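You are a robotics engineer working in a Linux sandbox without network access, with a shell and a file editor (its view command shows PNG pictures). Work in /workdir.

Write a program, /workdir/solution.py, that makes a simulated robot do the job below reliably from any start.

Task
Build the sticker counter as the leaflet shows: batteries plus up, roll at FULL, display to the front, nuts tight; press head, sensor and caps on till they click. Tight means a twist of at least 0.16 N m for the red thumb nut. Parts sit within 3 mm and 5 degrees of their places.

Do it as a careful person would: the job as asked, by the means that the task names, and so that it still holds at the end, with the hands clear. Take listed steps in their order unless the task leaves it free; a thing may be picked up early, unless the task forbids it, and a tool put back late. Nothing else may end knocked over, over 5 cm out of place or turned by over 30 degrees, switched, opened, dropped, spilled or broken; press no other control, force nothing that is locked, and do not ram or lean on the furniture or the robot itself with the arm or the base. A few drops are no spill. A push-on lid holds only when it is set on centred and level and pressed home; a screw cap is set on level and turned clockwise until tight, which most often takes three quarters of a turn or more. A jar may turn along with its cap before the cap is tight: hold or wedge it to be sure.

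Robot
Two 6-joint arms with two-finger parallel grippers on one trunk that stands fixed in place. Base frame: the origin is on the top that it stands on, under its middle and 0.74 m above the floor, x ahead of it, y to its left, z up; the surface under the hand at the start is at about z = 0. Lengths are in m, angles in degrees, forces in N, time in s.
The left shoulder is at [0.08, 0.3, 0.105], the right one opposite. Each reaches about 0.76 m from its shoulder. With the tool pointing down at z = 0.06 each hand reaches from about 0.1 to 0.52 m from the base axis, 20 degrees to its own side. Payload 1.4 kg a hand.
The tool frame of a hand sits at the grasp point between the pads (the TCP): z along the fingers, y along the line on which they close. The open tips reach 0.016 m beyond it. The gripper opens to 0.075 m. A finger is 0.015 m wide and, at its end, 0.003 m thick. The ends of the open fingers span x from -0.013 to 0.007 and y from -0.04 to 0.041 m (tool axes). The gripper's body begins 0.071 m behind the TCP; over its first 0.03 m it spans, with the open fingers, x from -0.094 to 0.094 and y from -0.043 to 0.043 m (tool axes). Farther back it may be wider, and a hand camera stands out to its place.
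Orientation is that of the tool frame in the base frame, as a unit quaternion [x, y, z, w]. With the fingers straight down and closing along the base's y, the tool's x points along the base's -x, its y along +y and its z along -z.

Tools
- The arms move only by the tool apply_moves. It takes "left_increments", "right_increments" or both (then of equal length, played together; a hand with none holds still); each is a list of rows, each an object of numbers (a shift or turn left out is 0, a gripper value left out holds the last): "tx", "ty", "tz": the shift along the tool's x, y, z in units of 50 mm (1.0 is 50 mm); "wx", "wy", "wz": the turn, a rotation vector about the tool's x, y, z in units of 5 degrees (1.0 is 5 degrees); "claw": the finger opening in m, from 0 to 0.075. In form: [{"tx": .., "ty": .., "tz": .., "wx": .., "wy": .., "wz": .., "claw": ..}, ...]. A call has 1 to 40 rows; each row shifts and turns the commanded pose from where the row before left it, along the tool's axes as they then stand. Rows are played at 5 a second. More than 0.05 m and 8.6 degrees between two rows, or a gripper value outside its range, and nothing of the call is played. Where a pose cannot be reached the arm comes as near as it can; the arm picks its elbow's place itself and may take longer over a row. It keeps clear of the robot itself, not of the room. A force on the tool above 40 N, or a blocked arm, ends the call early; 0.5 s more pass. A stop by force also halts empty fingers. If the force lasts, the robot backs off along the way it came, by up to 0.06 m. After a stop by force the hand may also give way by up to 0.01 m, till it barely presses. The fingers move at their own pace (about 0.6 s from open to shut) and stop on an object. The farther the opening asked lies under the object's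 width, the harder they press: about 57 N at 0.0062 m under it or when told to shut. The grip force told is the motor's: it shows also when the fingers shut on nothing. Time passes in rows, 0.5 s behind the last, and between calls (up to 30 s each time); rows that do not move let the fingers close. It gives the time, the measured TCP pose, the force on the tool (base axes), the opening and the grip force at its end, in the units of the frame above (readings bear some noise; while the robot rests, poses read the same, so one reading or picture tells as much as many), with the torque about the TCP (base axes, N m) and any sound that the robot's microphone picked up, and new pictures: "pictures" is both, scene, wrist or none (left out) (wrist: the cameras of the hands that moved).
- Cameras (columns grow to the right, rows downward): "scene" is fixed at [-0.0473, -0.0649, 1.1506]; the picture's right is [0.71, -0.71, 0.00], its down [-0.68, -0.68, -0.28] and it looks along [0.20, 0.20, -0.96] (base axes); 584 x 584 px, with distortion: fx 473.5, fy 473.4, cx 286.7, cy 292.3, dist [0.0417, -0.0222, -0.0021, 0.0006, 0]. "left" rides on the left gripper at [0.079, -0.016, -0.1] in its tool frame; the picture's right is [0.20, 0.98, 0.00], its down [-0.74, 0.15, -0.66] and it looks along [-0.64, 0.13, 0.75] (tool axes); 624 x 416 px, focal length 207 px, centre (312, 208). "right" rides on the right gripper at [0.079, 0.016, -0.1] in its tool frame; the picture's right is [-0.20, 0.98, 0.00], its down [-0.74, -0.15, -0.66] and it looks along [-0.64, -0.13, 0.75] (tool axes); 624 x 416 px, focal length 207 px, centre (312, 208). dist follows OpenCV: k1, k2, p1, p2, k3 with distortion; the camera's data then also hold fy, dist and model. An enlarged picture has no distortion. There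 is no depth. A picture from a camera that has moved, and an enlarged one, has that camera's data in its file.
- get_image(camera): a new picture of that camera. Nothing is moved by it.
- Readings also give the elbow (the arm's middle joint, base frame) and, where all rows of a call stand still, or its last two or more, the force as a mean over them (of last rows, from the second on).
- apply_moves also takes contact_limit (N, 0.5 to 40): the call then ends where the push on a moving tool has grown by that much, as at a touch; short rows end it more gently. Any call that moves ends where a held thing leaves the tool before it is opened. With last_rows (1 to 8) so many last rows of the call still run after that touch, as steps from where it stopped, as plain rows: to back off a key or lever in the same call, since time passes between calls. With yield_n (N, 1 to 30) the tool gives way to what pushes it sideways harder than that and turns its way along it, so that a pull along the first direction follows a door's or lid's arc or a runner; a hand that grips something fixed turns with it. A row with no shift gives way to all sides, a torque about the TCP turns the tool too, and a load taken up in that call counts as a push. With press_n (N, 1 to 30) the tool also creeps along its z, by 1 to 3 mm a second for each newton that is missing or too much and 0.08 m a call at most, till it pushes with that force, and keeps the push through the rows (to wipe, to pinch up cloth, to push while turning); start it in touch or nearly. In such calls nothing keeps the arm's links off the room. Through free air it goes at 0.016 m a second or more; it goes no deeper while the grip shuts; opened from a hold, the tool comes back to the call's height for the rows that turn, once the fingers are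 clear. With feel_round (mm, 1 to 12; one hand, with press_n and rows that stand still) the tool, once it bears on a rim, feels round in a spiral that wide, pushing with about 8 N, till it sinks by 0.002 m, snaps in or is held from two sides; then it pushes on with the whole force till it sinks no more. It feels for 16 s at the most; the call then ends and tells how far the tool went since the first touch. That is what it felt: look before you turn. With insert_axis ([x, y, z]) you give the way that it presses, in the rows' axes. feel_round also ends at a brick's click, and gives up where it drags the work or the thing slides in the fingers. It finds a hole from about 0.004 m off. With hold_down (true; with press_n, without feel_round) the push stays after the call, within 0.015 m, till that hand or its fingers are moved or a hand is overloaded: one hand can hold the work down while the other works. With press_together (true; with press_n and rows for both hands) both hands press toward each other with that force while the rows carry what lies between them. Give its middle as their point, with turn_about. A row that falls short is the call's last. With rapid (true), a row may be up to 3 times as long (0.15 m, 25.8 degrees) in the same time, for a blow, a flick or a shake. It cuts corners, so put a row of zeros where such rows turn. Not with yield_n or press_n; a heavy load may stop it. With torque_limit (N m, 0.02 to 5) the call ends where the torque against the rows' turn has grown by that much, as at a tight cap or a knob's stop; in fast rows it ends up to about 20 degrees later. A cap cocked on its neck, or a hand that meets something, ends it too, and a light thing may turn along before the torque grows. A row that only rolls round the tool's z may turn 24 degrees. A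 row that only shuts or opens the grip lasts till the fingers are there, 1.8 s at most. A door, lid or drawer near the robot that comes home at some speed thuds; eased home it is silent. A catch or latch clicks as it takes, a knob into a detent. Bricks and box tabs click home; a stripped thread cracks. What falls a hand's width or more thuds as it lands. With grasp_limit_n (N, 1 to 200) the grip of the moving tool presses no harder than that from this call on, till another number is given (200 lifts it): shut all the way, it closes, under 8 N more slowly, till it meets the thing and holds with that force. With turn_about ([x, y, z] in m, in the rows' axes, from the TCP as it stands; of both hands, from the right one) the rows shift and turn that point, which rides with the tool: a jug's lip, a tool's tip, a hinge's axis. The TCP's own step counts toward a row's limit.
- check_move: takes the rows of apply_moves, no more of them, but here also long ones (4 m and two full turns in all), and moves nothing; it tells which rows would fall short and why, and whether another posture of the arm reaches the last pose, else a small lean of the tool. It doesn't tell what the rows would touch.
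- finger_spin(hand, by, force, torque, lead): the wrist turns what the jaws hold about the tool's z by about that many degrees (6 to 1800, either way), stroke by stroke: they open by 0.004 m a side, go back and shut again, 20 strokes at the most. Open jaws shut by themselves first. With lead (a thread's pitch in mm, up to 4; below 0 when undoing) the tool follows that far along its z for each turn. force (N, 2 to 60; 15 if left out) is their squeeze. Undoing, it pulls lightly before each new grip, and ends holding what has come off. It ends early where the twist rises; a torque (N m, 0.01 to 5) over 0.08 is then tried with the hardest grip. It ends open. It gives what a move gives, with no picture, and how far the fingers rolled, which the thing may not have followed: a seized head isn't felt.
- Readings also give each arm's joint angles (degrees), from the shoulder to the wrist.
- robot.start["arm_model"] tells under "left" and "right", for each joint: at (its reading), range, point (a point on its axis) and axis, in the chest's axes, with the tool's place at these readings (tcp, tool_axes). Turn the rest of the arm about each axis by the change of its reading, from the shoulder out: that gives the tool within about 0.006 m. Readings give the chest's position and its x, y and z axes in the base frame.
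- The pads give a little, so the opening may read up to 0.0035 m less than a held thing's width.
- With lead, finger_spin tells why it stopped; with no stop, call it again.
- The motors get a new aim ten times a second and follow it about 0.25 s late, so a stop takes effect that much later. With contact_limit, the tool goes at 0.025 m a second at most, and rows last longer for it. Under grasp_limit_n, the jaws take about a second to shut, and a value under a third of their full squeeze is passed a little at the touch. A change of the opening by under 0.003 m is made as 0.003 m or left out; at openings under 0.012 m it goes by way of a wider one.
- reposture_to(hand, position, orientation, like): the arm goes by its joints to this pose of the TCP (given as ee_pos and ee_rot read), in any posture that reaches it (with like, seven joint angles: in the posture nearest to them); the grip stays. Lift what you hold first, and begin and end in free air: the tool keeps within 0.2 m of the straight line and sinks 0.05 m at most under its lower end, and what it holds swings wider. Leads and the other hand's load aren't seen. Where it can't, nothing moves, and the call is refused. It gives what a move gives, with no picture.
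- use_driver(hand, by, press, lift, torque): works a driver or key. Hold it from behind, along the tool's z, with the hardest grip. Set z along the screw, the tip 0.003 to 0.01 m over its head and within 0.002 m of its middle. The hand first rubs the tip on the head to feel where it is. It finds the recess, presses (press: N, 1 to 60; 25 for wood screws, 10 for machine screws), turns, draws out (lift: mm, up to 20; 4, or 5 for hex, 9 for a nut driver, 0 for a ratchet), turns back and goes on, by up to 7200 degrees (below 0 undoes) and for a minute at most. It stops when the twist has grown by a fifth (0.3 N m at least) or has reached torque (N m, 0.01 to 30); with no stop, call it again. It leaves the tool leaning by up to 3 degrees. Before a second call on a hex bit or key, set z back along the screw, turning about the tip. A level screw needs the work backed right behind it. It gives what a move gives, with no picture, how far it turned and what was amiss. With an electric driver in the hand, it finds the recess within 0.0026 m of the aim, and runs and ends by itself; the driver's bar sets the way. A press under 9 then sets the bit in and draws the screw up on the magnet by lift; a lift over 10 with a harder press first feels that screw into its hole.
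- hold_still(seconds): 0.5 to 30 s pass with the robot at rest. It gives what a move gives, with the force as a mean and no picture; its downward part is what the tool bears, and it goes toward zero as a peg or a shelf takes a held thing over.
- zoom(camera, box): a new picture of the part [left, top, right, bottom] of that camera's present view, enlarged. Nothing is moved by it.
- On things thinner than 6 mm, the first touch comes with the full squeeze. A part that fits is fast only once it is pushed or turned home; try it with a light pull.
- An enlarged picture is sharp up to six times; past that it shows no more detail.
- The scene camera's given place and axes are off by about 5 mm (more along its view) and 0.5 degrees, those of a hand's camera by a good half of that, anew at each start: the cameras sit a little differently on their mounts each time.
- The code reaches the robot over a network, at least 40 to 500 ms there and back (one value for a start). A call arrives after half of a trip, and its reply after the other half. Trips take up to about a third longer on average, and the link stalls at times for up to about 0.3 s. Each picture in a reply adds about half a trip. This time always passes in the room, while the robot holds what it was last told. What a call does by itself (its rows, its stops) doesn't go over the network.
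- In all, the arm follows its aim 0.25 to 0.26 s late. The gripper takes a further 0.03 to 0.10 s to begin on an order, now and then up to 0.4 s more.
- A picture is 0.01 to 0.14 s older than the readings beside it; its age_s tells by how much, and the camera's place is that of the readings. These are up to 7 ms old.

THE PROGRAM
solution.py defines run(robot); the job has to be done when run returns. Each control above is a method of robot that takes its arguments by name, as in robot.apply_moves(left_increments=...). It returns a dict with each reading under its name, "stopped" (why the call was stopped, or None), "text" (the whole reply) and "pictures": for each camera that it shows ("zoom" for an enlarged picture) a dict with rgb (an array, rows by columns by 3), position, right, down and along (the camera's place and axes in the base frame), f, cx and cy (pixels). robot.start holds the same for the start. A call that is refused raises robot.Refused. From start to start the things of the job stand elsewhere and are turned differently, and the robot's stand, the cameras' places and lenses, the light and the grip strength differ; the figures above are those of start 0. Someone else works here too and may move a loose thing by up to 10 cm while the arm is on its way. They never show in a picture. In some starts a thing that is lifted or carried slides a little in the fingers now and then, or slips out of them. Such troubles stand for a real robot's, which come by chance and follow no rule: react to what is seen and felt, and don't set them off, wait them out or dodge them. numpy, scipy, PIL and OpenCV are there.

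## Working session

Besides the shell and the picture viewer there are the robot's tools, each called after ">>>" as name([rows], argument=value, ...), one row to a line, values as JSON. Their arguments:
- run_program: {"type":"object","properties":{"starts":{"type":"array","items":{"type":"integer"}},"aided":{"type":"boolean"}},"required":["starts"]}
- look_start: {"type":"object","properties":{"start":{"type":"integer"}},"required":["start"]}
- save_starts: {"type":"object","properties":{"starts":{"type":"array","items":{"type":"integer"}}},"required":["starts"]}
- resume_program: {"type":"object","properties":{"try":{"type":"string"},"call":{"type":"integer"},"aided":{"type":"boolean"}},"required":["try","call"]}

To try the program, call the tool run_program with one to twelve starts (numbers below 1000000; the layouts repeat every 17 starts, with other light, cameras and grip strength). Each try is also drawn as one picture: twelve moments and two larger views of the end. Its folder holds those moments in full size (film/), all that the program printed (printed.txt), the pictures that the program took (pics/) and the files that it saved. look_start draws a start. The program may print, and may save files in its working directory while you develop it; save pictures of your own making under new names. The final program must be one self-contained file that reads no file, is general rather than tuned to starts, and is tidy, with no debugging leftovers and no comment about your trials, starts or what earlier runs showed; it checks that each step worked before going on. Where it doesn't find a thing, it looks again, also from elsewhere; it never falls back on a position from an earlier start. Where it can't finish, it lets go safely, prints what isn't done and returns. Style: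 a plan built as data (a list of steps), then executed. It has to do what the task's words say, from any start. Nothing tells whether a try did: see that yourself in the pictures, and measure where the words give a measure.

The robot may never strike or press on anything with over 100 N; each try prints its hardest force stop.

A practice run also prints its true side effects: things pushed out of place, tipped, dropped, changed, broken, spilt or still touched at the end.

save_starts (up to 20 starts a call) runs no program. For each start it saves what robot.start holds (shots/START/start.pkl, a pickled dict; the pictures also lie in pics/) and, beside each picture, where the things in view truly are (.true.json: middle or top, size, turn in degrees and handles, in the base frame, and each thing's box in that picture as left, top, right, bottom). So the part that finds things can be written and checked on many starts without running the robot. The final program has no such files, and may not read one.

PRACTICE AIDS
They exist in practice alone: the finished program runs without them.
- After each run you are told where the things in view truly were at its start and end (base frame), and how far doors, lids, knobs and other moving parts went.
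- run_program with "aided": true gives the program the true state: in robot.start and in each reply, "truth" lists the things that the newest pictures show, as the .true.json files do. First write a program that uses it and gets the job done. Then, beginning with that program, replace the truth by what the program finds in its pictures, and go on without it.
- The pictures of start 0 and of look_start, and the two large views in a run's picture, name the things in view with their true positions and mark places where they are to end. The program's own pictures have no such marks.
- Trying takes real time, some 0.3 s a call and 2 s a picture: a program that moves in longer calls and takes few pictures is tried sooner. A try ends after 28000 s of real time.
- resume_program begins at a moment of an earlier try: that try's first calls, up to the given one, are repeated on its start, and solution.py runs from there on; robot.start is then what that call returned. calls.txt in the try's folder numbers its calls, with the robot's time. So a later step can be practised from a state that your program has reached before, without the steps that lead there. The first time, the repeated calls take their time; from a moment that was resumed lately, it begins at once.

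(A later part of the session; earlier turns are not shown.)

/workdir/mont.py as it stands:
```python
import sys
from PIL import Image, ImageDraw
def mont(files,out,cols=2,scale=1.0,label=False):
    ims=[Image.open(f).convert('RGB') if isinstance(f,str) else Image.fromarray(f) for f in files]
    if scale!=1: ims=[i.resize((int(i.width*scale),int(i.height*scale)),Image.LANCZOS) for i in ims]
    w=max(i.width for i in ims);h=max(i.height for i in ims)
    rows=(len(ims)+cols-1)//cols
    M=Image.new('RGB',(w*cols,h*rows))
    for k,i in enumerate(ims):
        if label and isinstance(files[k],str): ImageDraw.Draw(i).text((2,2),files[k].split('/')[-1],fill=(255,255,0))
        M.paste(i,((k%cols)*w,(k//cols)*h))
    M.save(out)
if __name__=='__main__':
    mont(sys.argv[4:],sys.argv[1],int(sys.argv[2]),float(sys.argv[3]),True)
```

View /workdir/v/a.png

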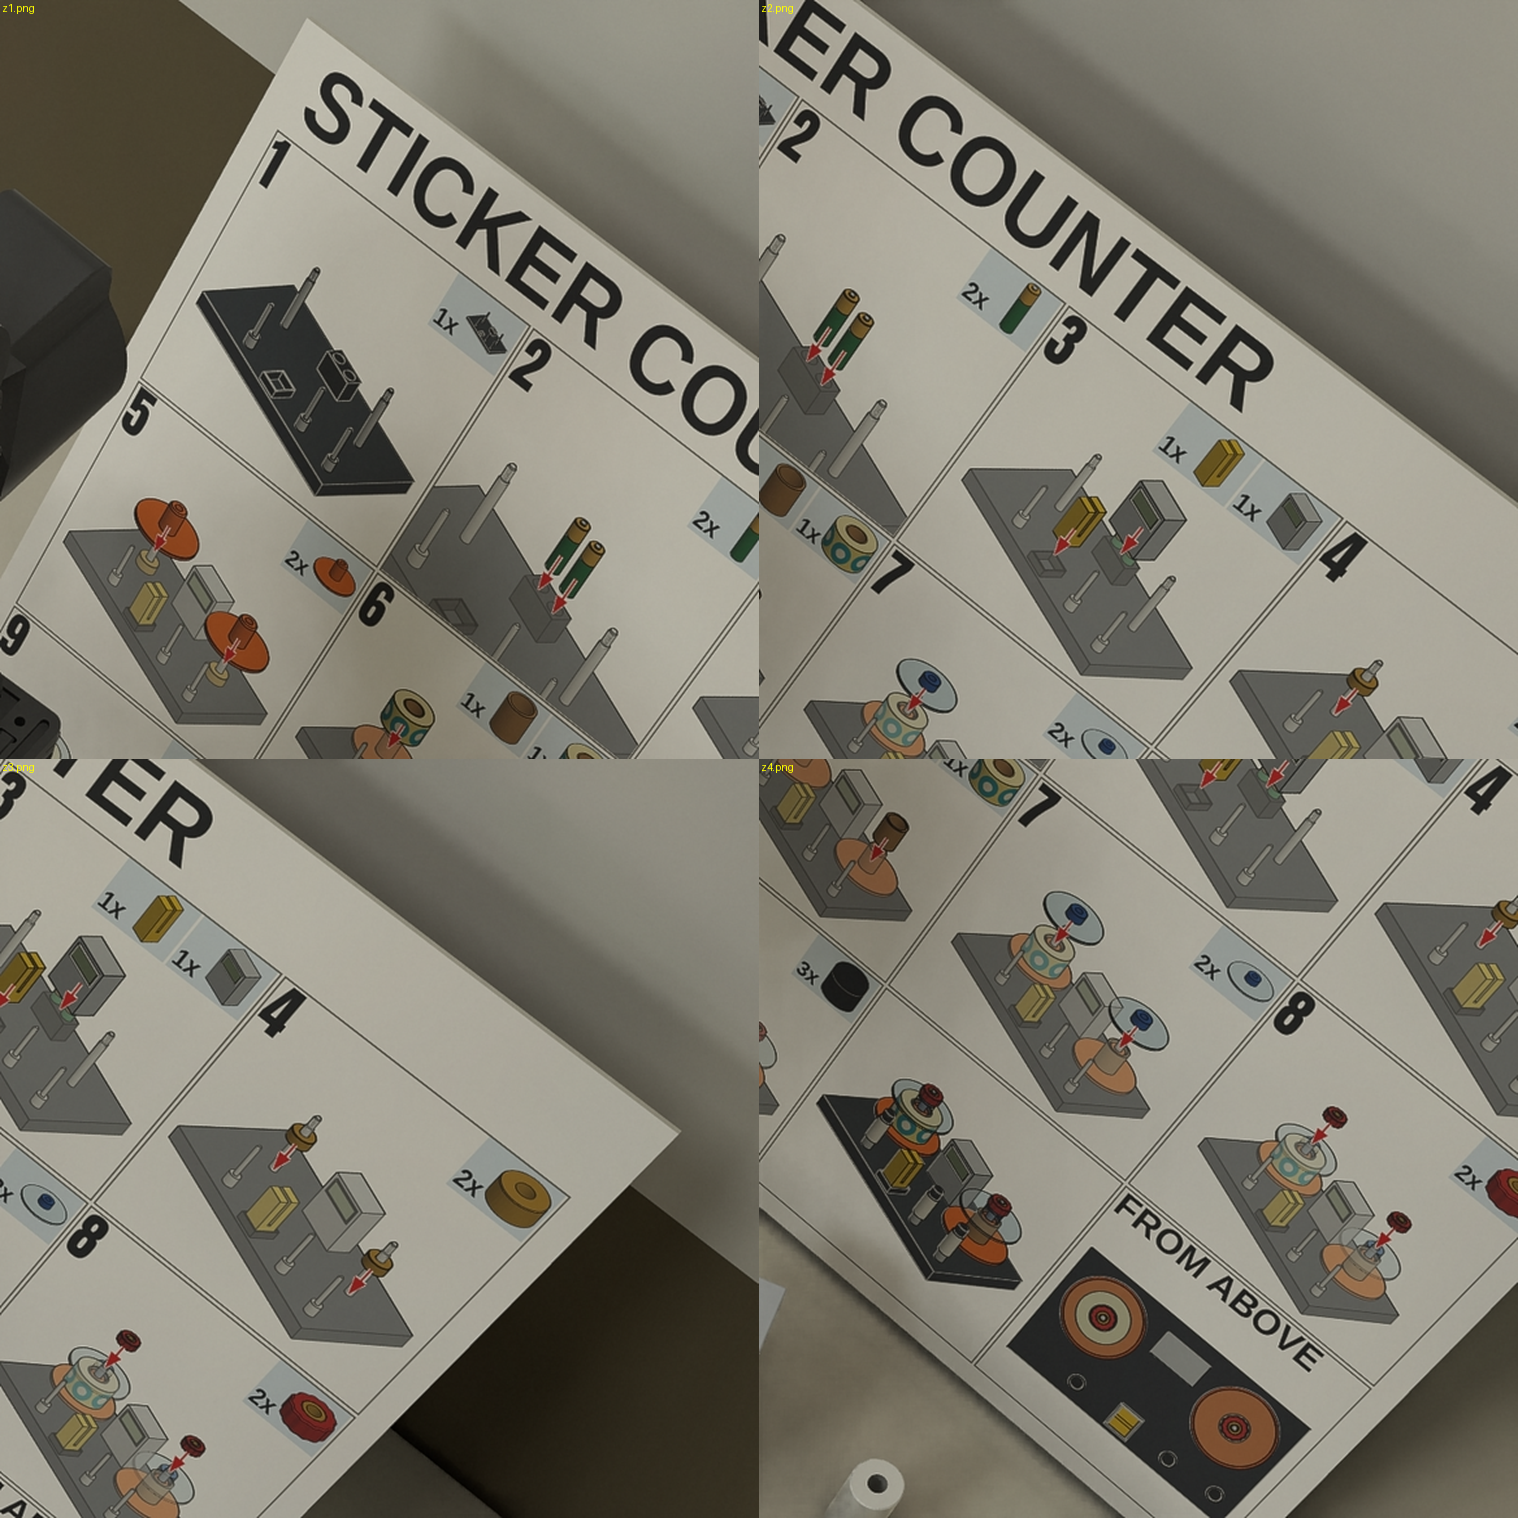

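View /workdir/v/b.png

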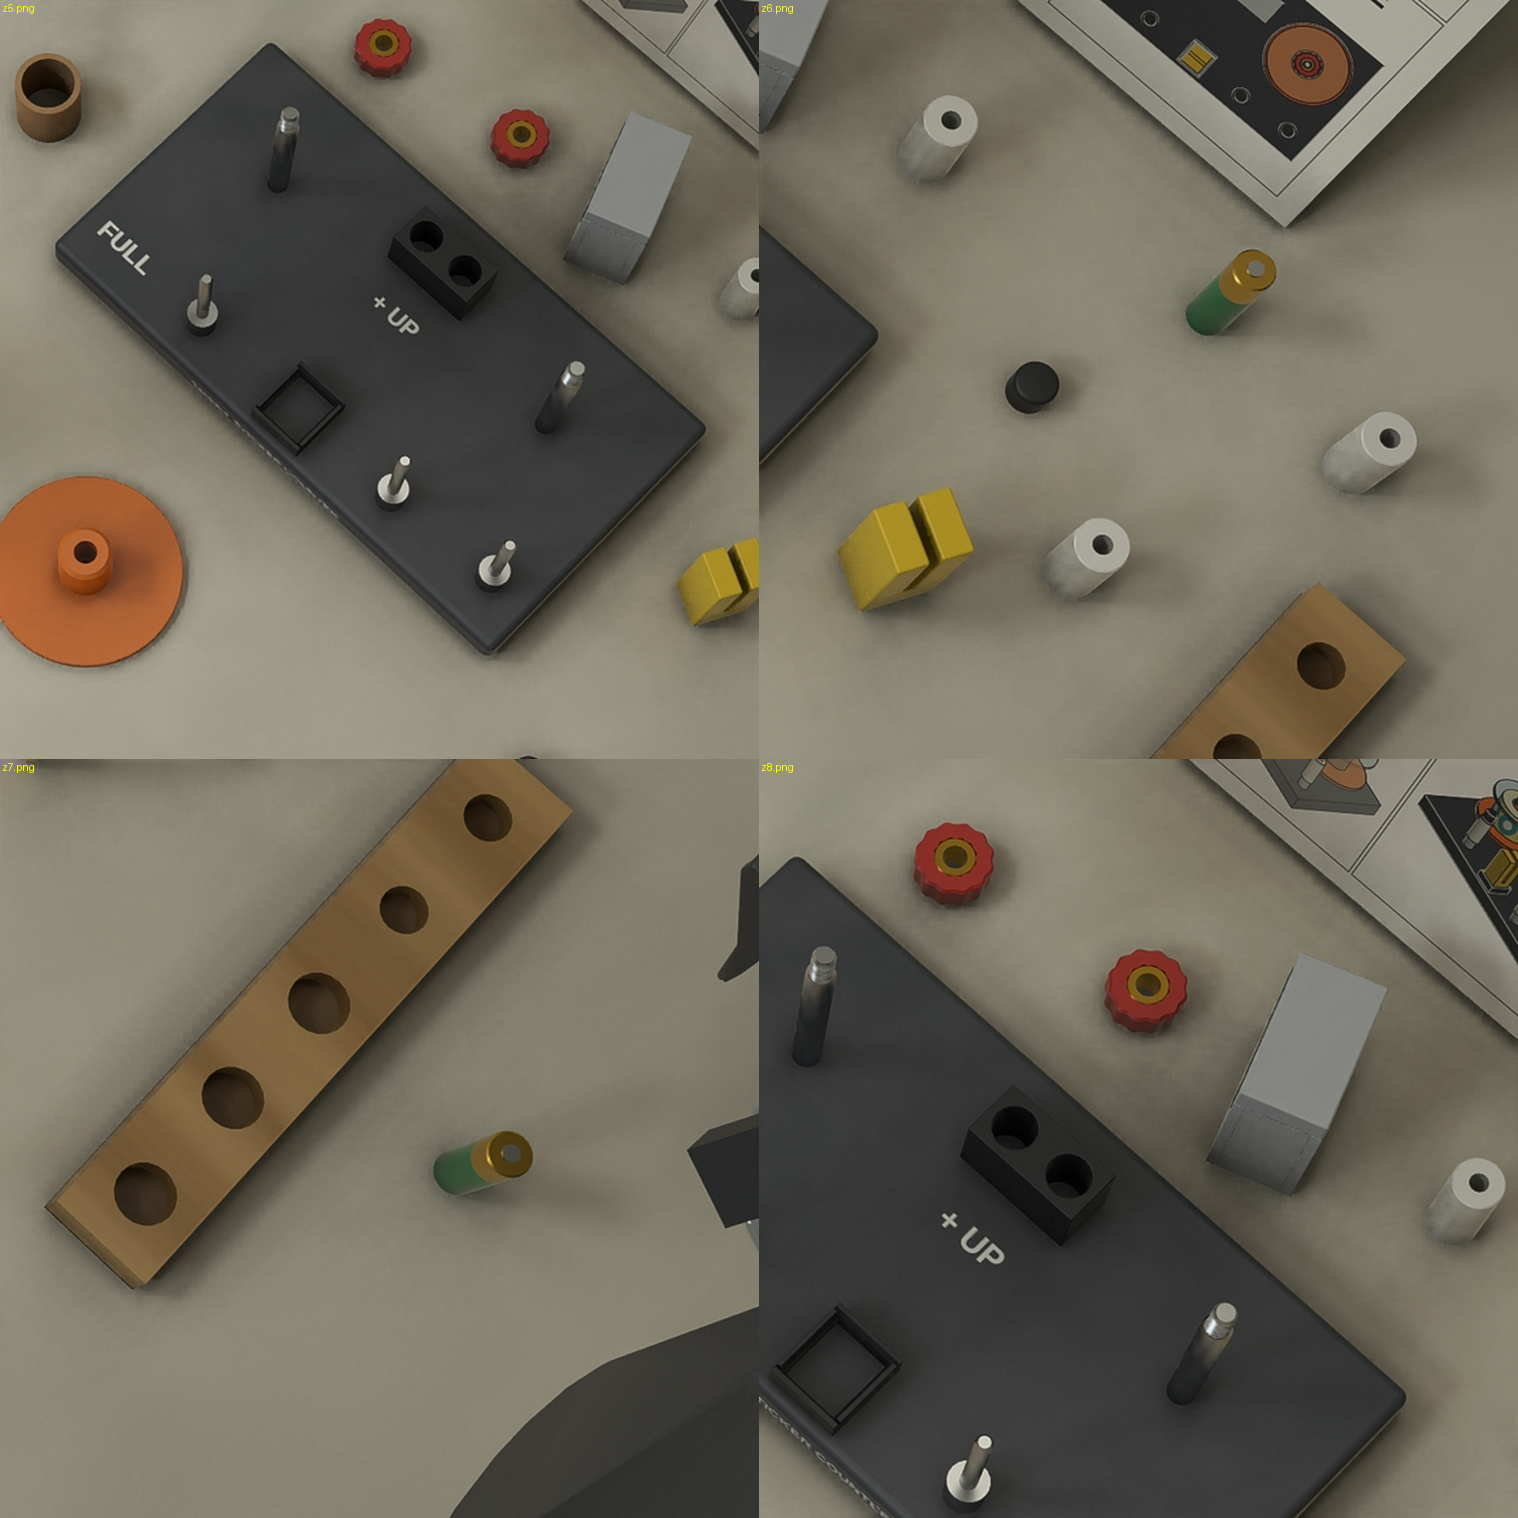

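```bash
cd /workdir; python3 - <<'EOF'
import json,pickle,collections
for s in range(17):
    st=pickle.load(open(f'shots/{s}/start.pkl','rb'))
    p=st['pictures']['scene']
    print(s,p['position'],p['along'],p['f'],p['rgb'].shape,st['left_ee_pos'],st['right_ee_pos'],st['chest position'],st['pictures']['left']['f'],st['pictures']['left']['rgb'].shape)
    all_={}
    for c in ['scene','left','right']:
        t=json.load(open(f'shots/{s}/pics/000_{c}.true.json'))['things']
        for x in t: all_[(x['name'],tuple(x['centre']))]=x
    print('   ',len(all_),[(x['name'],x['centre'][:2],x['yaw']) for x in all_.values() if 'base' in x['name']], set(x['name'] for x in all_.values())-{'sticker counter base','brass thrust bush','orange reel platter','clear top flange','full sticker roll','empty card core','white guide roller','green battery','red thumb nut'})
EOF
python3 mont.py v/a.png 3 1 shots/{1,2,3,4,5,6}/pics/000_scene.png; python3 mont.py v/b.png 3 1 shots/{7,8,9,10,11,12}/pics/000_scene.png;  python3 mont.py v/c.png 2 1 shots/{13,14,15,16}/pics/000_scene.png
```

```text
0 [-0.0473 -0.0649  1.1506] [ 0.1982  0.1972 -0.9601] 473.5 (584, 584, 3) [0.398, 0.2973, 0.1354] [0.3986, -0.2975, 0.1308] [-0.0001, 0.0, 0.105] 207.2 (416, 624, 3)
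    16 [('sticker counter base', [0.335, 0.12], -90.0)] set()
1 [-0.1785  0.0445  1.5155] [ 0.291   0.1276 -0.9482] 600.6 (584, 584, 3) [0.3987, 0.297, 0.1317] [0.3988, -0.2977, 0.131] [-0.0, 0.0, 0.1052] 207.2 (416, 624, 3)
    16 [('sticker counter base', [0.344, 0.127], -89.0)] {'black pin cap'}
2 [-0.1957  1.2625  0.4388] [ 0.399  -0.8787 -0.262 ] 767.8 (584, 584, 3) [0.3983, 0.2975, 0.1324] [0.3989, -0.2976, 0.1312] [0.0001, 0.0, 0.105] 207.2 (416, 624, 3)
    16 [('sticker counter base', [0.292, 0.076], 0.0)] set()
3 [-0.0501  0.0592  1.0713] [ 0.3367  0.0973 -0.9366] 487.5 (584, 584, 3) [0.3992, 0.2975, 0.1336] [0.3974, -0.2974, 0.1319] [0.0002, -0.0001, 0.1052] 207.2 (416, 624, 3)
    16 [('sticker counter base', [0.335, 0.12], -90.0)] set()
4 [-0.1039  0.4663  0.9441] [ 0.3331 -0.4581 -0.8242] 495.0 (584, 584, 3) [0.3981, 0.2974, 0.1359] [0.3996, -0.2977, 0.1309] [0.0, -0.0001, 0.1051] 207.2 (416, 624, 3)
    16 [('sticker counter base', [0.337, 0.01], -93.0)] {'black pin cap'}
5 [-0.3898  0.8182  1.5657] [ 0.4194 -0.3941 -0.8178] 788.1 (584, 584, 3) [0.3991, 0.2976, 0.132] [0.3978, -0.2972, 0.1309] [0.0, -0.0001, 0.1051] 207.2 (416, 624, 3)
    16 [('sticker counter base', [0.33, 0.036], -88.0)] set()
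6 [-0.0751  1.1127  0.9495] [ 0.2173 -0.7525 -0.6217] 788.1 (584, 584, 3) [0.3972, 0.2978, 0.1341] [0.3971, -0.2974, 0.132] [0.0, -0.0, 0.1049] 207.2 (416, 624, 3)
    16 [('sticker counter base', [0.337, 0.123], -90.0)] {'black pin cap'}
7 [-0.2527  0.4779  0.8662] [ 0.4714 -0.4831 -0.7378] 539.0 (584, 584, 3) [0.3984, 0.2974, 0.1312] [0.3996, -0.2973, 0.1308] [-0.0001, -0.0, 0.105] 207.2 (416, 624, 3)
    16 [('sticker counter base', [0.229, -0.029], 2.0)] {'black pin cap'}
8 [-0.2278  0.248   0.9549] [ 0.5366 -0.3845 -0.7512] 704.6 (584, 584, 3) [0.3994, 0.2976, 0.1322] [0.1587, -0.5397, 0.1315] [0.0001, -0.0, 0.105] 207.2 (416, 624, 3)
    16 [('sticker counter base', [0.353, -0.249], -89.0)] set()
9 [-0.2039  0.2147  0.9506] [ 0.4722 -0.3441 -0.8116] 583.1 (584, 584, 3) [0.3999, 0.2974, 0.118] [0.3991, -0.2975, 0.1307] [-0.0, 0.0, 0.1049] 207.2 (416, 624, 3)
    16 [('sticker counter base', [0.343, -0.181], -89.0)] {'black pin cap'}
10 [-0.2184  0.4837  0.7085] [ 0.5097 -0.6024 -0.6143] 563.6 (584, 584, 3) [0.3971, 0.297, 0.133] [0.3986, -0.2977, 0.1309] [0.0, 0.0, 0.105] 207.2 (416, 624, 3)
    16 [('sticker counter base', [0.335, -0.18], -90.0)] set()
11 [-0.2667  0.3564  0.9079] [ 0.4863 -0.4758 -0.7329] 518.4 (584, 584, 3) [0.3988, 0.2971, 0.1318] [0.3978, -0.2973, 0.1311] [-0.0, -0.0001, 0.1051] 207.2 (416, 624, 3)
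    16 [('sticker counter base', [0.349, -0.181], -92.0)] set()
12 [-0.5198  0.8485  1.4586] [ 0.4672 -0.452  -0.7599] 788.1 (584, 584, 3) [0.3989, 0.2972, 0.1262] [0.3998, -0.2976, 0.1308] [-0.0001, 0.0, 0.1051] 207.2 (416, 624, 3)
    16 [('sticker counter base', [0.329, -0.012], -89.0)] set()
13 [-0.2056 -0.3062  0.8723] [ 0.419   0.3934 -0.8183] 609.8 (584, 584, 3) [0.399, 0.2971, 0.132] [0.3998, -0.2976, 0.1306] [-0.0001, -0.0001, 0.1051] 207.2 (416, 624, 3)
    16 [('sticker counter base', [0.355, 0.126], -90.0)] set()
14 [-0.006   0.0134  1.1423] [ 0.2492  0.1078 -0.9624] 464.4 (584, 584, 3) [0.3985, 0.2974, 0.1319] [0.3986, -0.2975, 0.1308] [0.0001, 0.0, 0.105] 207.2 (416, 624, 3)
    16 [('sticker counter base', [0.333, 0.108], -82.0)] set()
15 [-0.1797 -0.3354  1.4273] [ 0.2981  0.077  -0.9514] 722.7 (584, 584, 3) [0.3996, 0.2971, 0.1172] [0.3997, -0.2977, 0.1308] [-0.0002, -0.0001, 0.1052] 207.2 (416, 624, 3)
    16 [('sticker counter base', [0.335, -0.18], -90.0)] set()
16 [-0.0237 -0.1209  1.1027] [ 0.2483  0.17   -0.9537] 534.1 (584, 584, 3) [0.3982, 0.2975, 0.1317] [0.3991, -0.297, 0.1306] [-0.0, -0.0001, 0.105] 207.2 (416, 624, 3)
    16 [('sticker counter base', [0.275, 0.004], 2.0)] {'black pin cap'}
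```

View /workdir/v/a.png

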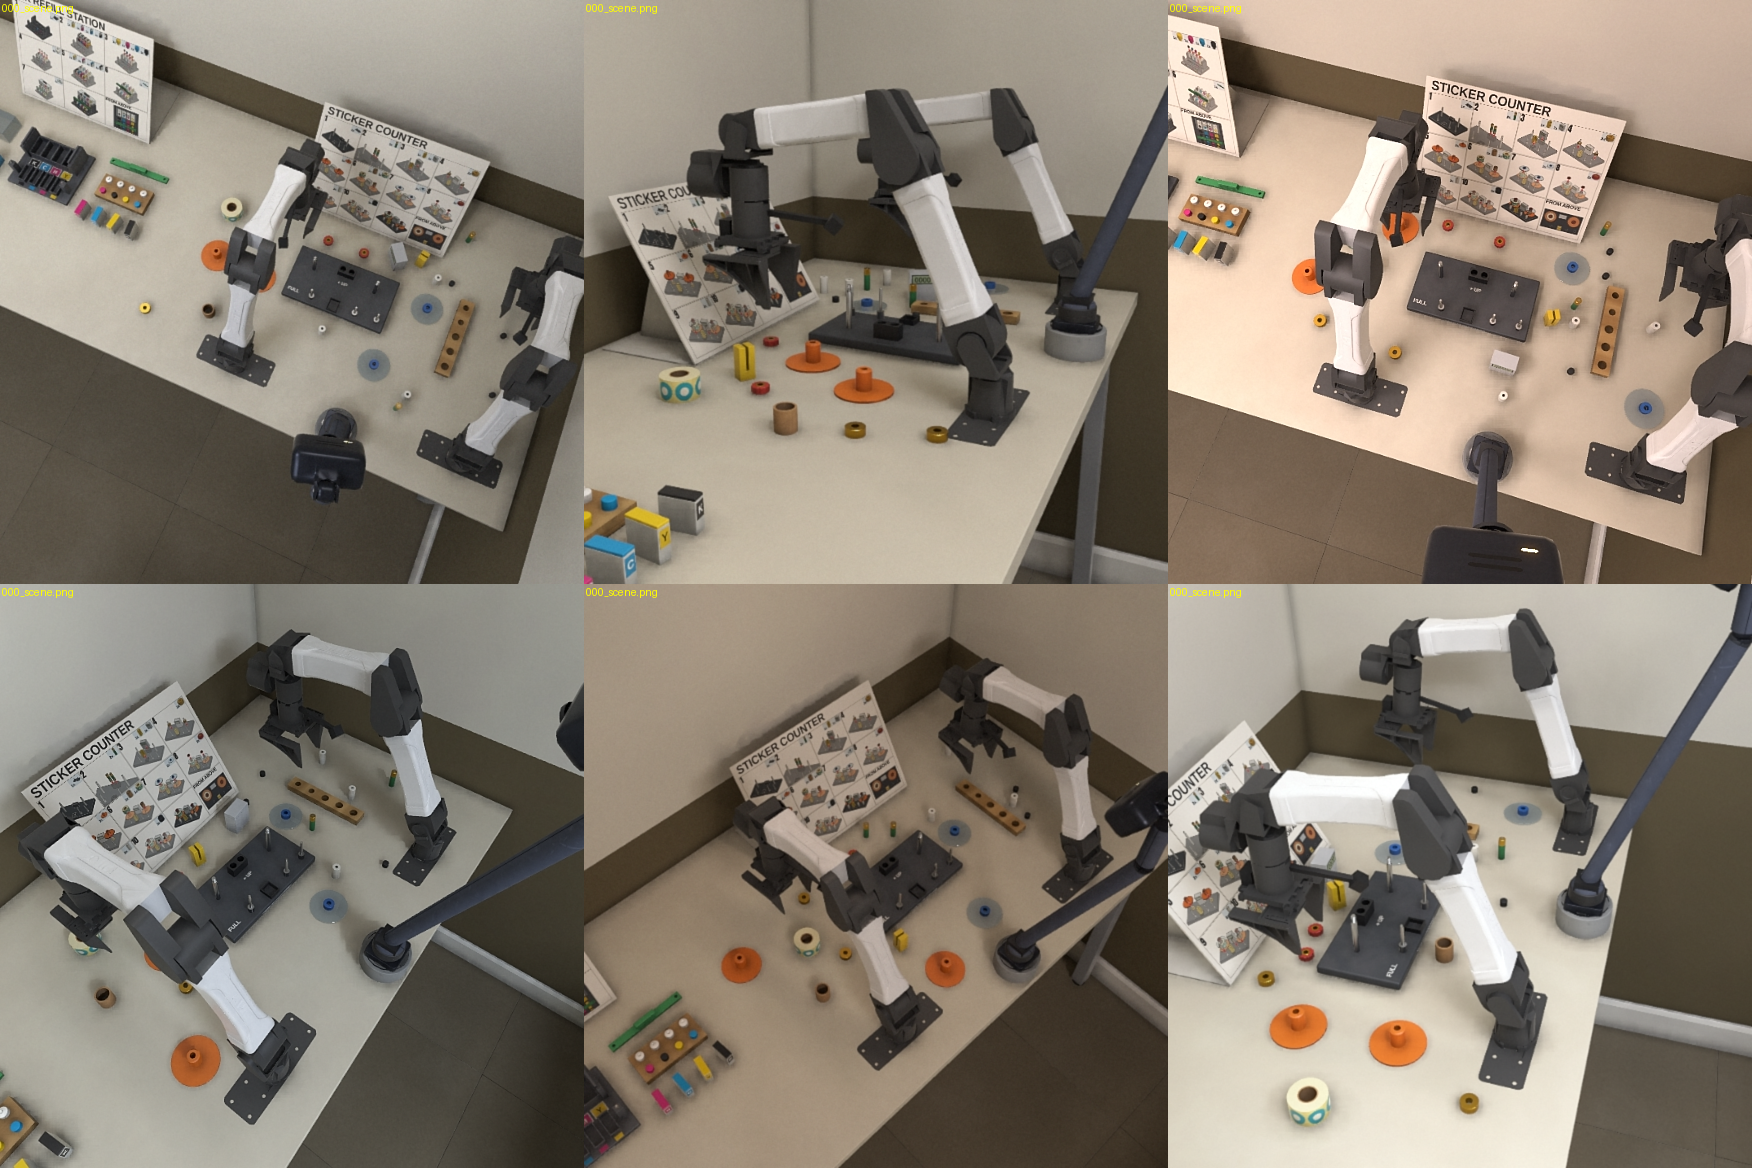

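View /workdir/v/b.png

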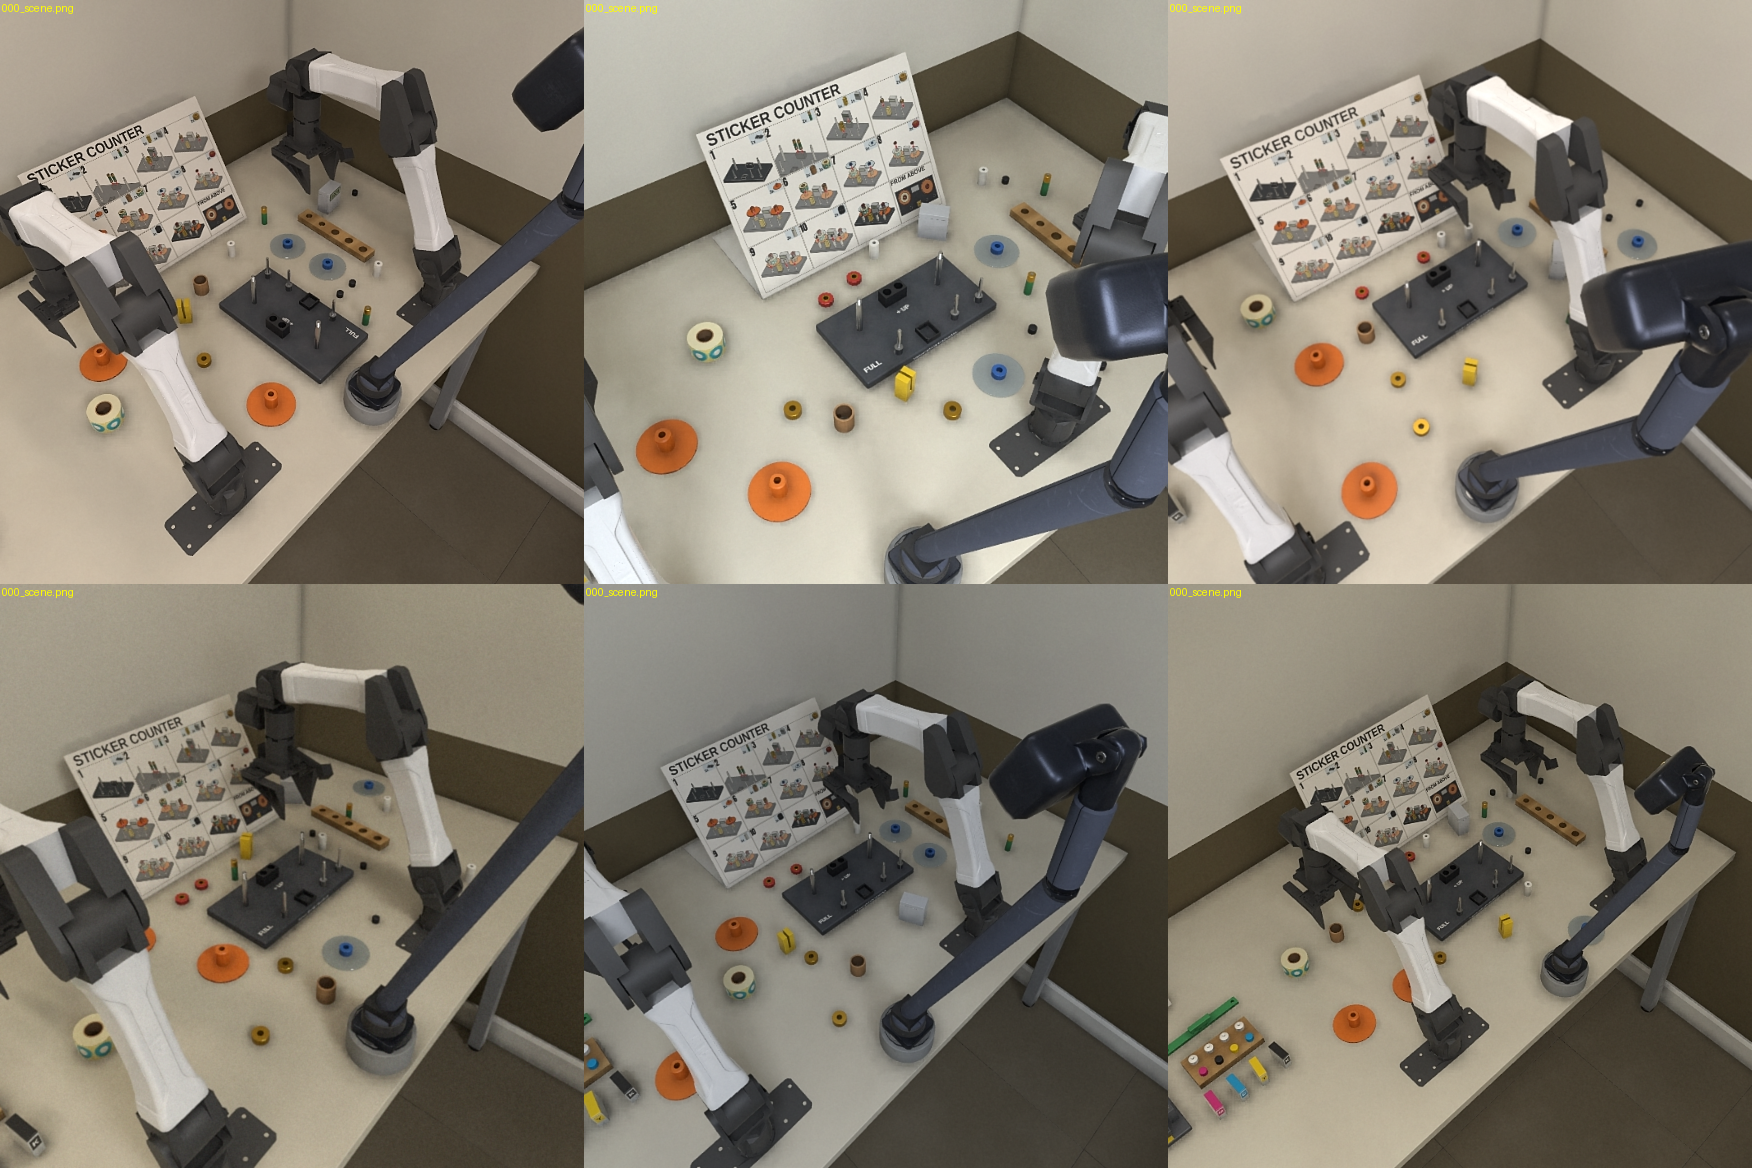

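```bash
cd /workdir; cat > maps.py <<'EOF'
import json,pickle,numpy as np,cv2
from mont import mont
ims=[]
col={'brass':(200,160,0),'orange':(255,120,0),'clear':(80,120,255),'full':(0,180,180),'empty':(140,90,40),'white':(255,255,255),'green':(0,160,0),'red':(255,0,0),'black':(0,0,0)}
for s in range(17):
    im=np.full((330,560,3),170,np.uint8)
    def P(x,y): return (int(280-y*400),int(290-x*400))
    all_={}
    for c in ['scene','left','right']:
        for x in json.load(open(f'shots/{s}/pics/000_{c}.true.json'))['things']: all_[(x['name'],tuple(x['centre']))]=x
    for sg in (1,-1):
        cv2.circle(im,P(0.06,0.3*sg),16,(60,60,60),-1); cv2.circle(im,P(0.06,0.3*sg),int(.45*400),(60,60,60),1)
    for x in all_.values():
        c=x['centre']
        if 'base' in x['name']:
            a=np.radians(x['yaw']);u=np.array([np.cos(a),np.sin(a)]);v=np.array([-u[1],u[0]])
            pts=[P(*(np.array(c[:2])+i*.14*u+j*.075*v)) for i,j in((1,1),(1,-1),(-1,-1),(-1,1))]
            cv2.fillPoly(im,[np.array(pts)],(70,70,80))
        else:
            cv2.circle(im,P(*c[:2]),int(x['size'][0]*200),col[x['name'].split()[0]],-1)
        if x['tilt']: print(s,x)
        if 'black' in x['name'] and s==1: print(x)
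    cv2.putText(im,str(s),(5,20),0,.7,(0,0,0),2)
    ims.append(im)
mont(ims,'v/a.png',3)
EOF
python3 maps.py
```

```text
{'name': 'black pin cap', 'centre': [0.396, -0.305, 0.006], 'size': [0.015, 0.015, 0.012], 'yaw': -28.0, 'tilt': 0, 'foot_top_z': [0.0, 0.012], 'box': [296, 119, 310, 137]}
```

View /workdir/v/a.png

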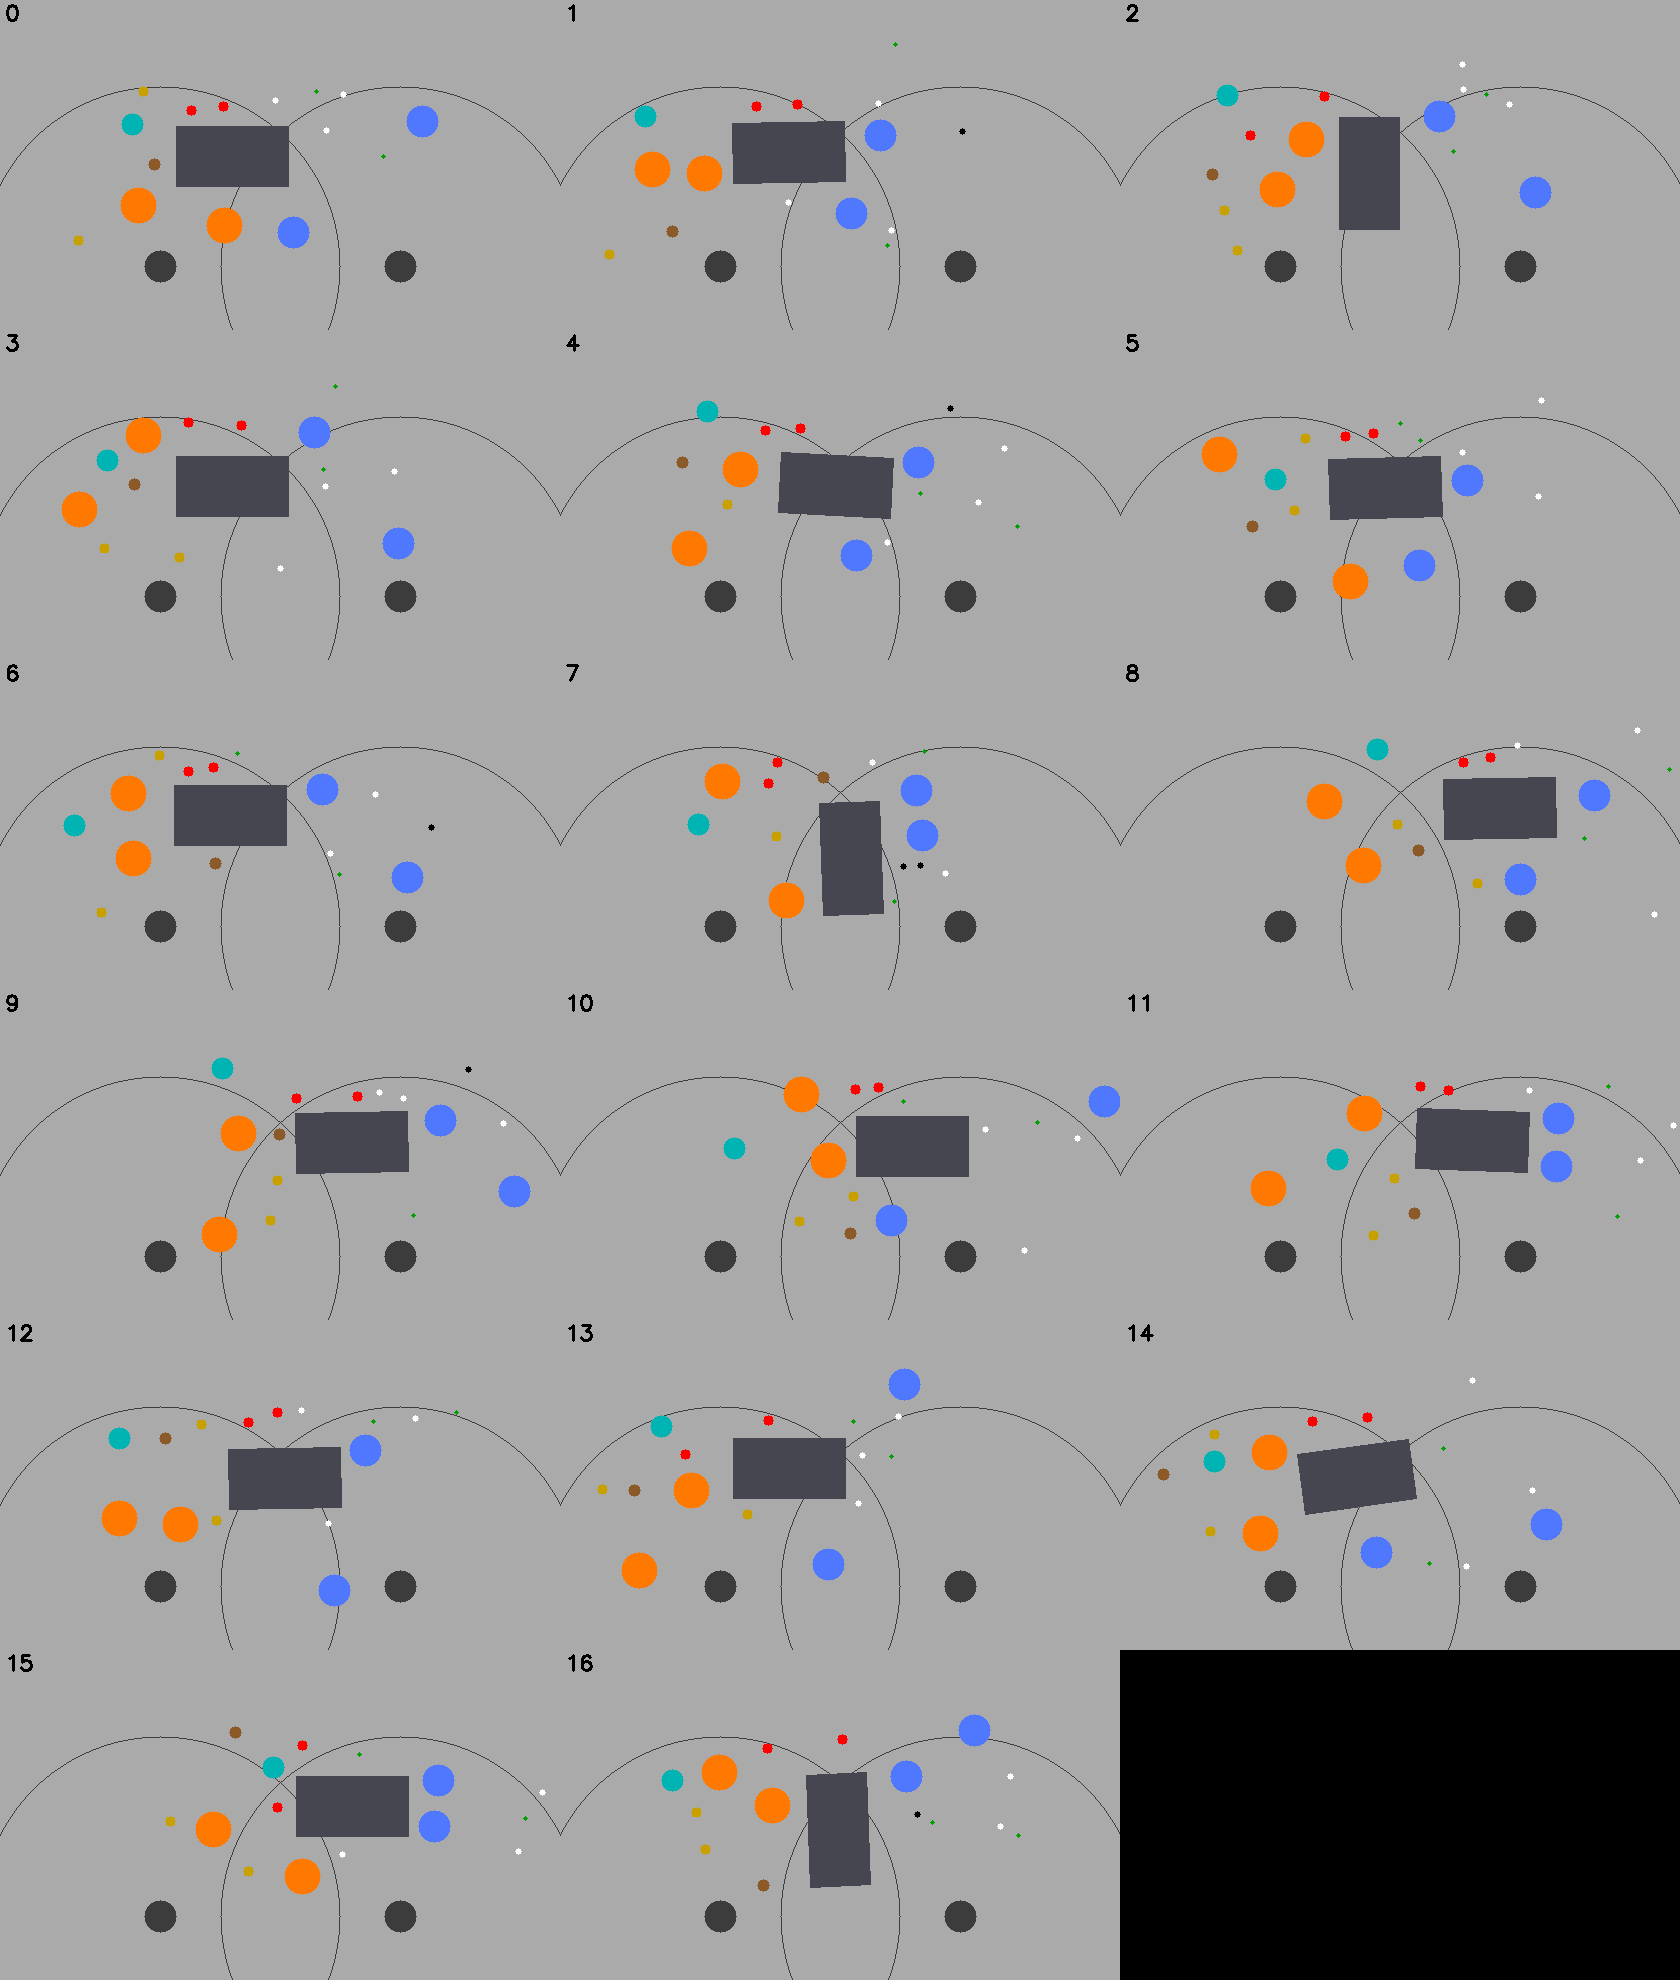

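```bash
cd /workdir; cat > kin0.py <<'EOF'
import pickle,numpy as np
from scipy.spatial.transform import Rotation as Rot
np.set_printoptions(precision=4,suppress=True,linewidth=150)
for s in [0,8,9]:
  st=pickle.load(open(f'shots/{s}/start.pkl','rb'))
  for h in ['left','right']:
    m=st['arm_model'][h]
    at=np.array(m['at']);P=np.array(m['point']);A=np.array(m['axis'])
    ref=np.array([0,0,0,90,0,90,0.])
    R=np.eye(3);t=np.zeros(3);out=[]
    for i in range(7):
        if i==2: continue
        out.append((R@P[i]+t,R@A[i]))
        r=Rot.from_rotvec(A[i]*np.radians(ref[i]-at[i])).as_matrix()
        t=t+R@(P[i]-r@P[i]);R=R@r
    print(s,h,m['range'],at)
    for o in out: print('  ',*o)
    print('  tcp',R@m['tcp']+t,(R@np.array(m['tool_axes']).T).T.ravel())
EOF
python3 kin0.py
```

```text
0 left [[-148.0, 173.0], [-88.0, 118.0], [0.0, 0.0], [2.0, 175.0], [-88.0, 88.0], [2.0, 178.0], [-118.0, 118.0]] [ 0.28 24.96  0.   71.64 83.29 89.72  0.46]
   [ 0.06    0.3    -0.0409] [ 0.  0. -1.]
   [0.08 0.3  0.  ] [-0.0001  1.      0.    ]
   [0.08   0.2999 0.2641] [-0.0001  1.      0.    ]
   [0.325 0.3   0.324] [-0.0001  1.      0.    ]
   [0.399  0.3001 0.3635] [0.0001 0.     1.    ]
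   [0.4343 0.3    0.324 ] [-1.      0.      0.0001]
  tcp [0.5653 0.3    0.28  ] [-0.0001  0.     -1.      0.      1.      0.      1.     -0.     -0.0001]
0 right [[-148.0, 173.0], [-88.0, 118.0], [0.0, 0.0], [2.0, 175.0], [-88.0, 88.0], [2.0, 178.0], [-118.0, 118.0]] [ 0.23 24.85  0.   72.87 82.17 89.71  0.37]
   [ 0.06   -0.3    -0.0409] [0. 0. 1.]
   [ 0.08 -0.3   0.  ] [0. 1. 0.]
   [ 0.0799 -0.2999  0.264 ] [ 0.  1. -0.]
   [ 0.325  -0.2999  0.3241] [ 0.  1. -0.]
   [ 0.399  -0.3     0.3635] [ 0.0002 -0.     -1.    ]
   [ 0.4343 -0.3     0.3241] [1.     0.     0.0002]
  tcp [ 0.5653 -0.3     0.2801] [ 0.0001 -0.0001 -1.     -0.      1.     -0.0001  1.      0.      0.0002]
8 left [[-148.0, 173.0], [-88.0, 118.0], [0.0, 0.0], [2.0, 175.0], [-88.0, 88.0], [2.0, 178.0], [-118.0, 118.0]] [ 0.24 24.91  0.   72.43 82.29 89.8   0.5 ]
   [ 0.06    0.3    -0.0409] [ 0.  0. -1.]
   [0.08 0.3  0.  ] [0. 1. 0.]
   [0.08   0.3    0.2641] [0. 1. 0.]
   [0.325 0.3   0.324] [ 0.  1. -0.]
   [0.399  0.3    0.3634] [ 0.0001 -0.      1.    ]
   [0.4343 0.3    0.324 ] [-1.     -0.      0.0001]
  tcp [0.5653 0.3    0.2799] [-0.0002  0.0001 -1.     -0.      1.      0.0001  1.      0.     -0.0001]
8 right [[-148.0, 173.0], [-88.0, 118.0], [0.0, 0.0], [2.0, 175.0], [-88.0, 88.0], [2.0, 178.0], [-118.0, 118.0]] [-58.99   1.19   0.   101.97  76.46  90.48 -58.6 ]
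   [ 0.06   -0.3    -0.0409] [0. 0. 1.]
   [ 0.08 -0.3   0.  ] [0. 1. 0.]
   [ 0.08   -0.2999  0.2641] [0. 1. 0.]
   [ 0.325 -0.3    0.324] [0. 1. 0.]
   [ 0.399  -0.3     0.3635] [-0.0001  0.     -1.    ]
   [ 0.4343 -0.3     0.324 ] [ 1.      0.0001 -0.0001]
  tcp [ 0.5653 -0.3     0.28  ] [-0.0001  0.     -1.      0.      1.      0.      1.      0.0001 -0.0001]
9 left [[-148.0, 173.0], [-88.0, 118.0], [0.0, 0.0], [2.0, 175.0], [-88.0, 88.0], [2.0, 178.0], [-118.0, 118.0]] [ 0.23 24.66  0.   76.   78.91 89.74  0.45]
   [ 0.06    0.3    -0.0409] [ 0.  0. -1.]
   [0.08 0.3  0.  ] [-0.  1.  0.]
   [0.0799 0.3    0.264 ] [-0.  1.  0.]
   [0.325 0.3   0.324] [-0.  1.  0.]
   [0.399  0.3    0.3636] [-0. -0.  1.]
   [0.4343 0.3    0.324 ] [-1.      0.0001 -0.    ]
  tcp [0.5652 0.3    0.28  ] [ 0.      0.0001 -1.      0.0001  1.      0.      1.     -0.0001  0.    ]
9 right [[-148.0, 173.0], [-88.0, 118.0], [0.0, 0.0], [2.0, 175.0], [-88.0, 88.0], [2.0, 178.0], [-118.0, 118.0]] [ 0.21 24.83  0.   72.86 81.95 89.74  0.5 ]
   [ 0.06   -0.3    -0.0409] [0. 0. 1.]
   [ 0.08 -0.3   0.  ] [-0.  1.  0.]
   [ 0.08  -0.3    0.264] [-0.  1.  0.]
   [ 0.325 -0.3    0.324] [-0.  1.  0.]
   [ 0.3991 -0.2999  0.3636] [-0.0001 -0.     -1.    ]
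   [ 0.4343 -0.3     0.3241] [ 1.      0.0001 -0.0001]
  tcp [ 0.5653 -0.3     0.28  ] [-0.0001  0.0001 -1.     -0.      1.      0.      1.      0.0001 -0.0001]
```

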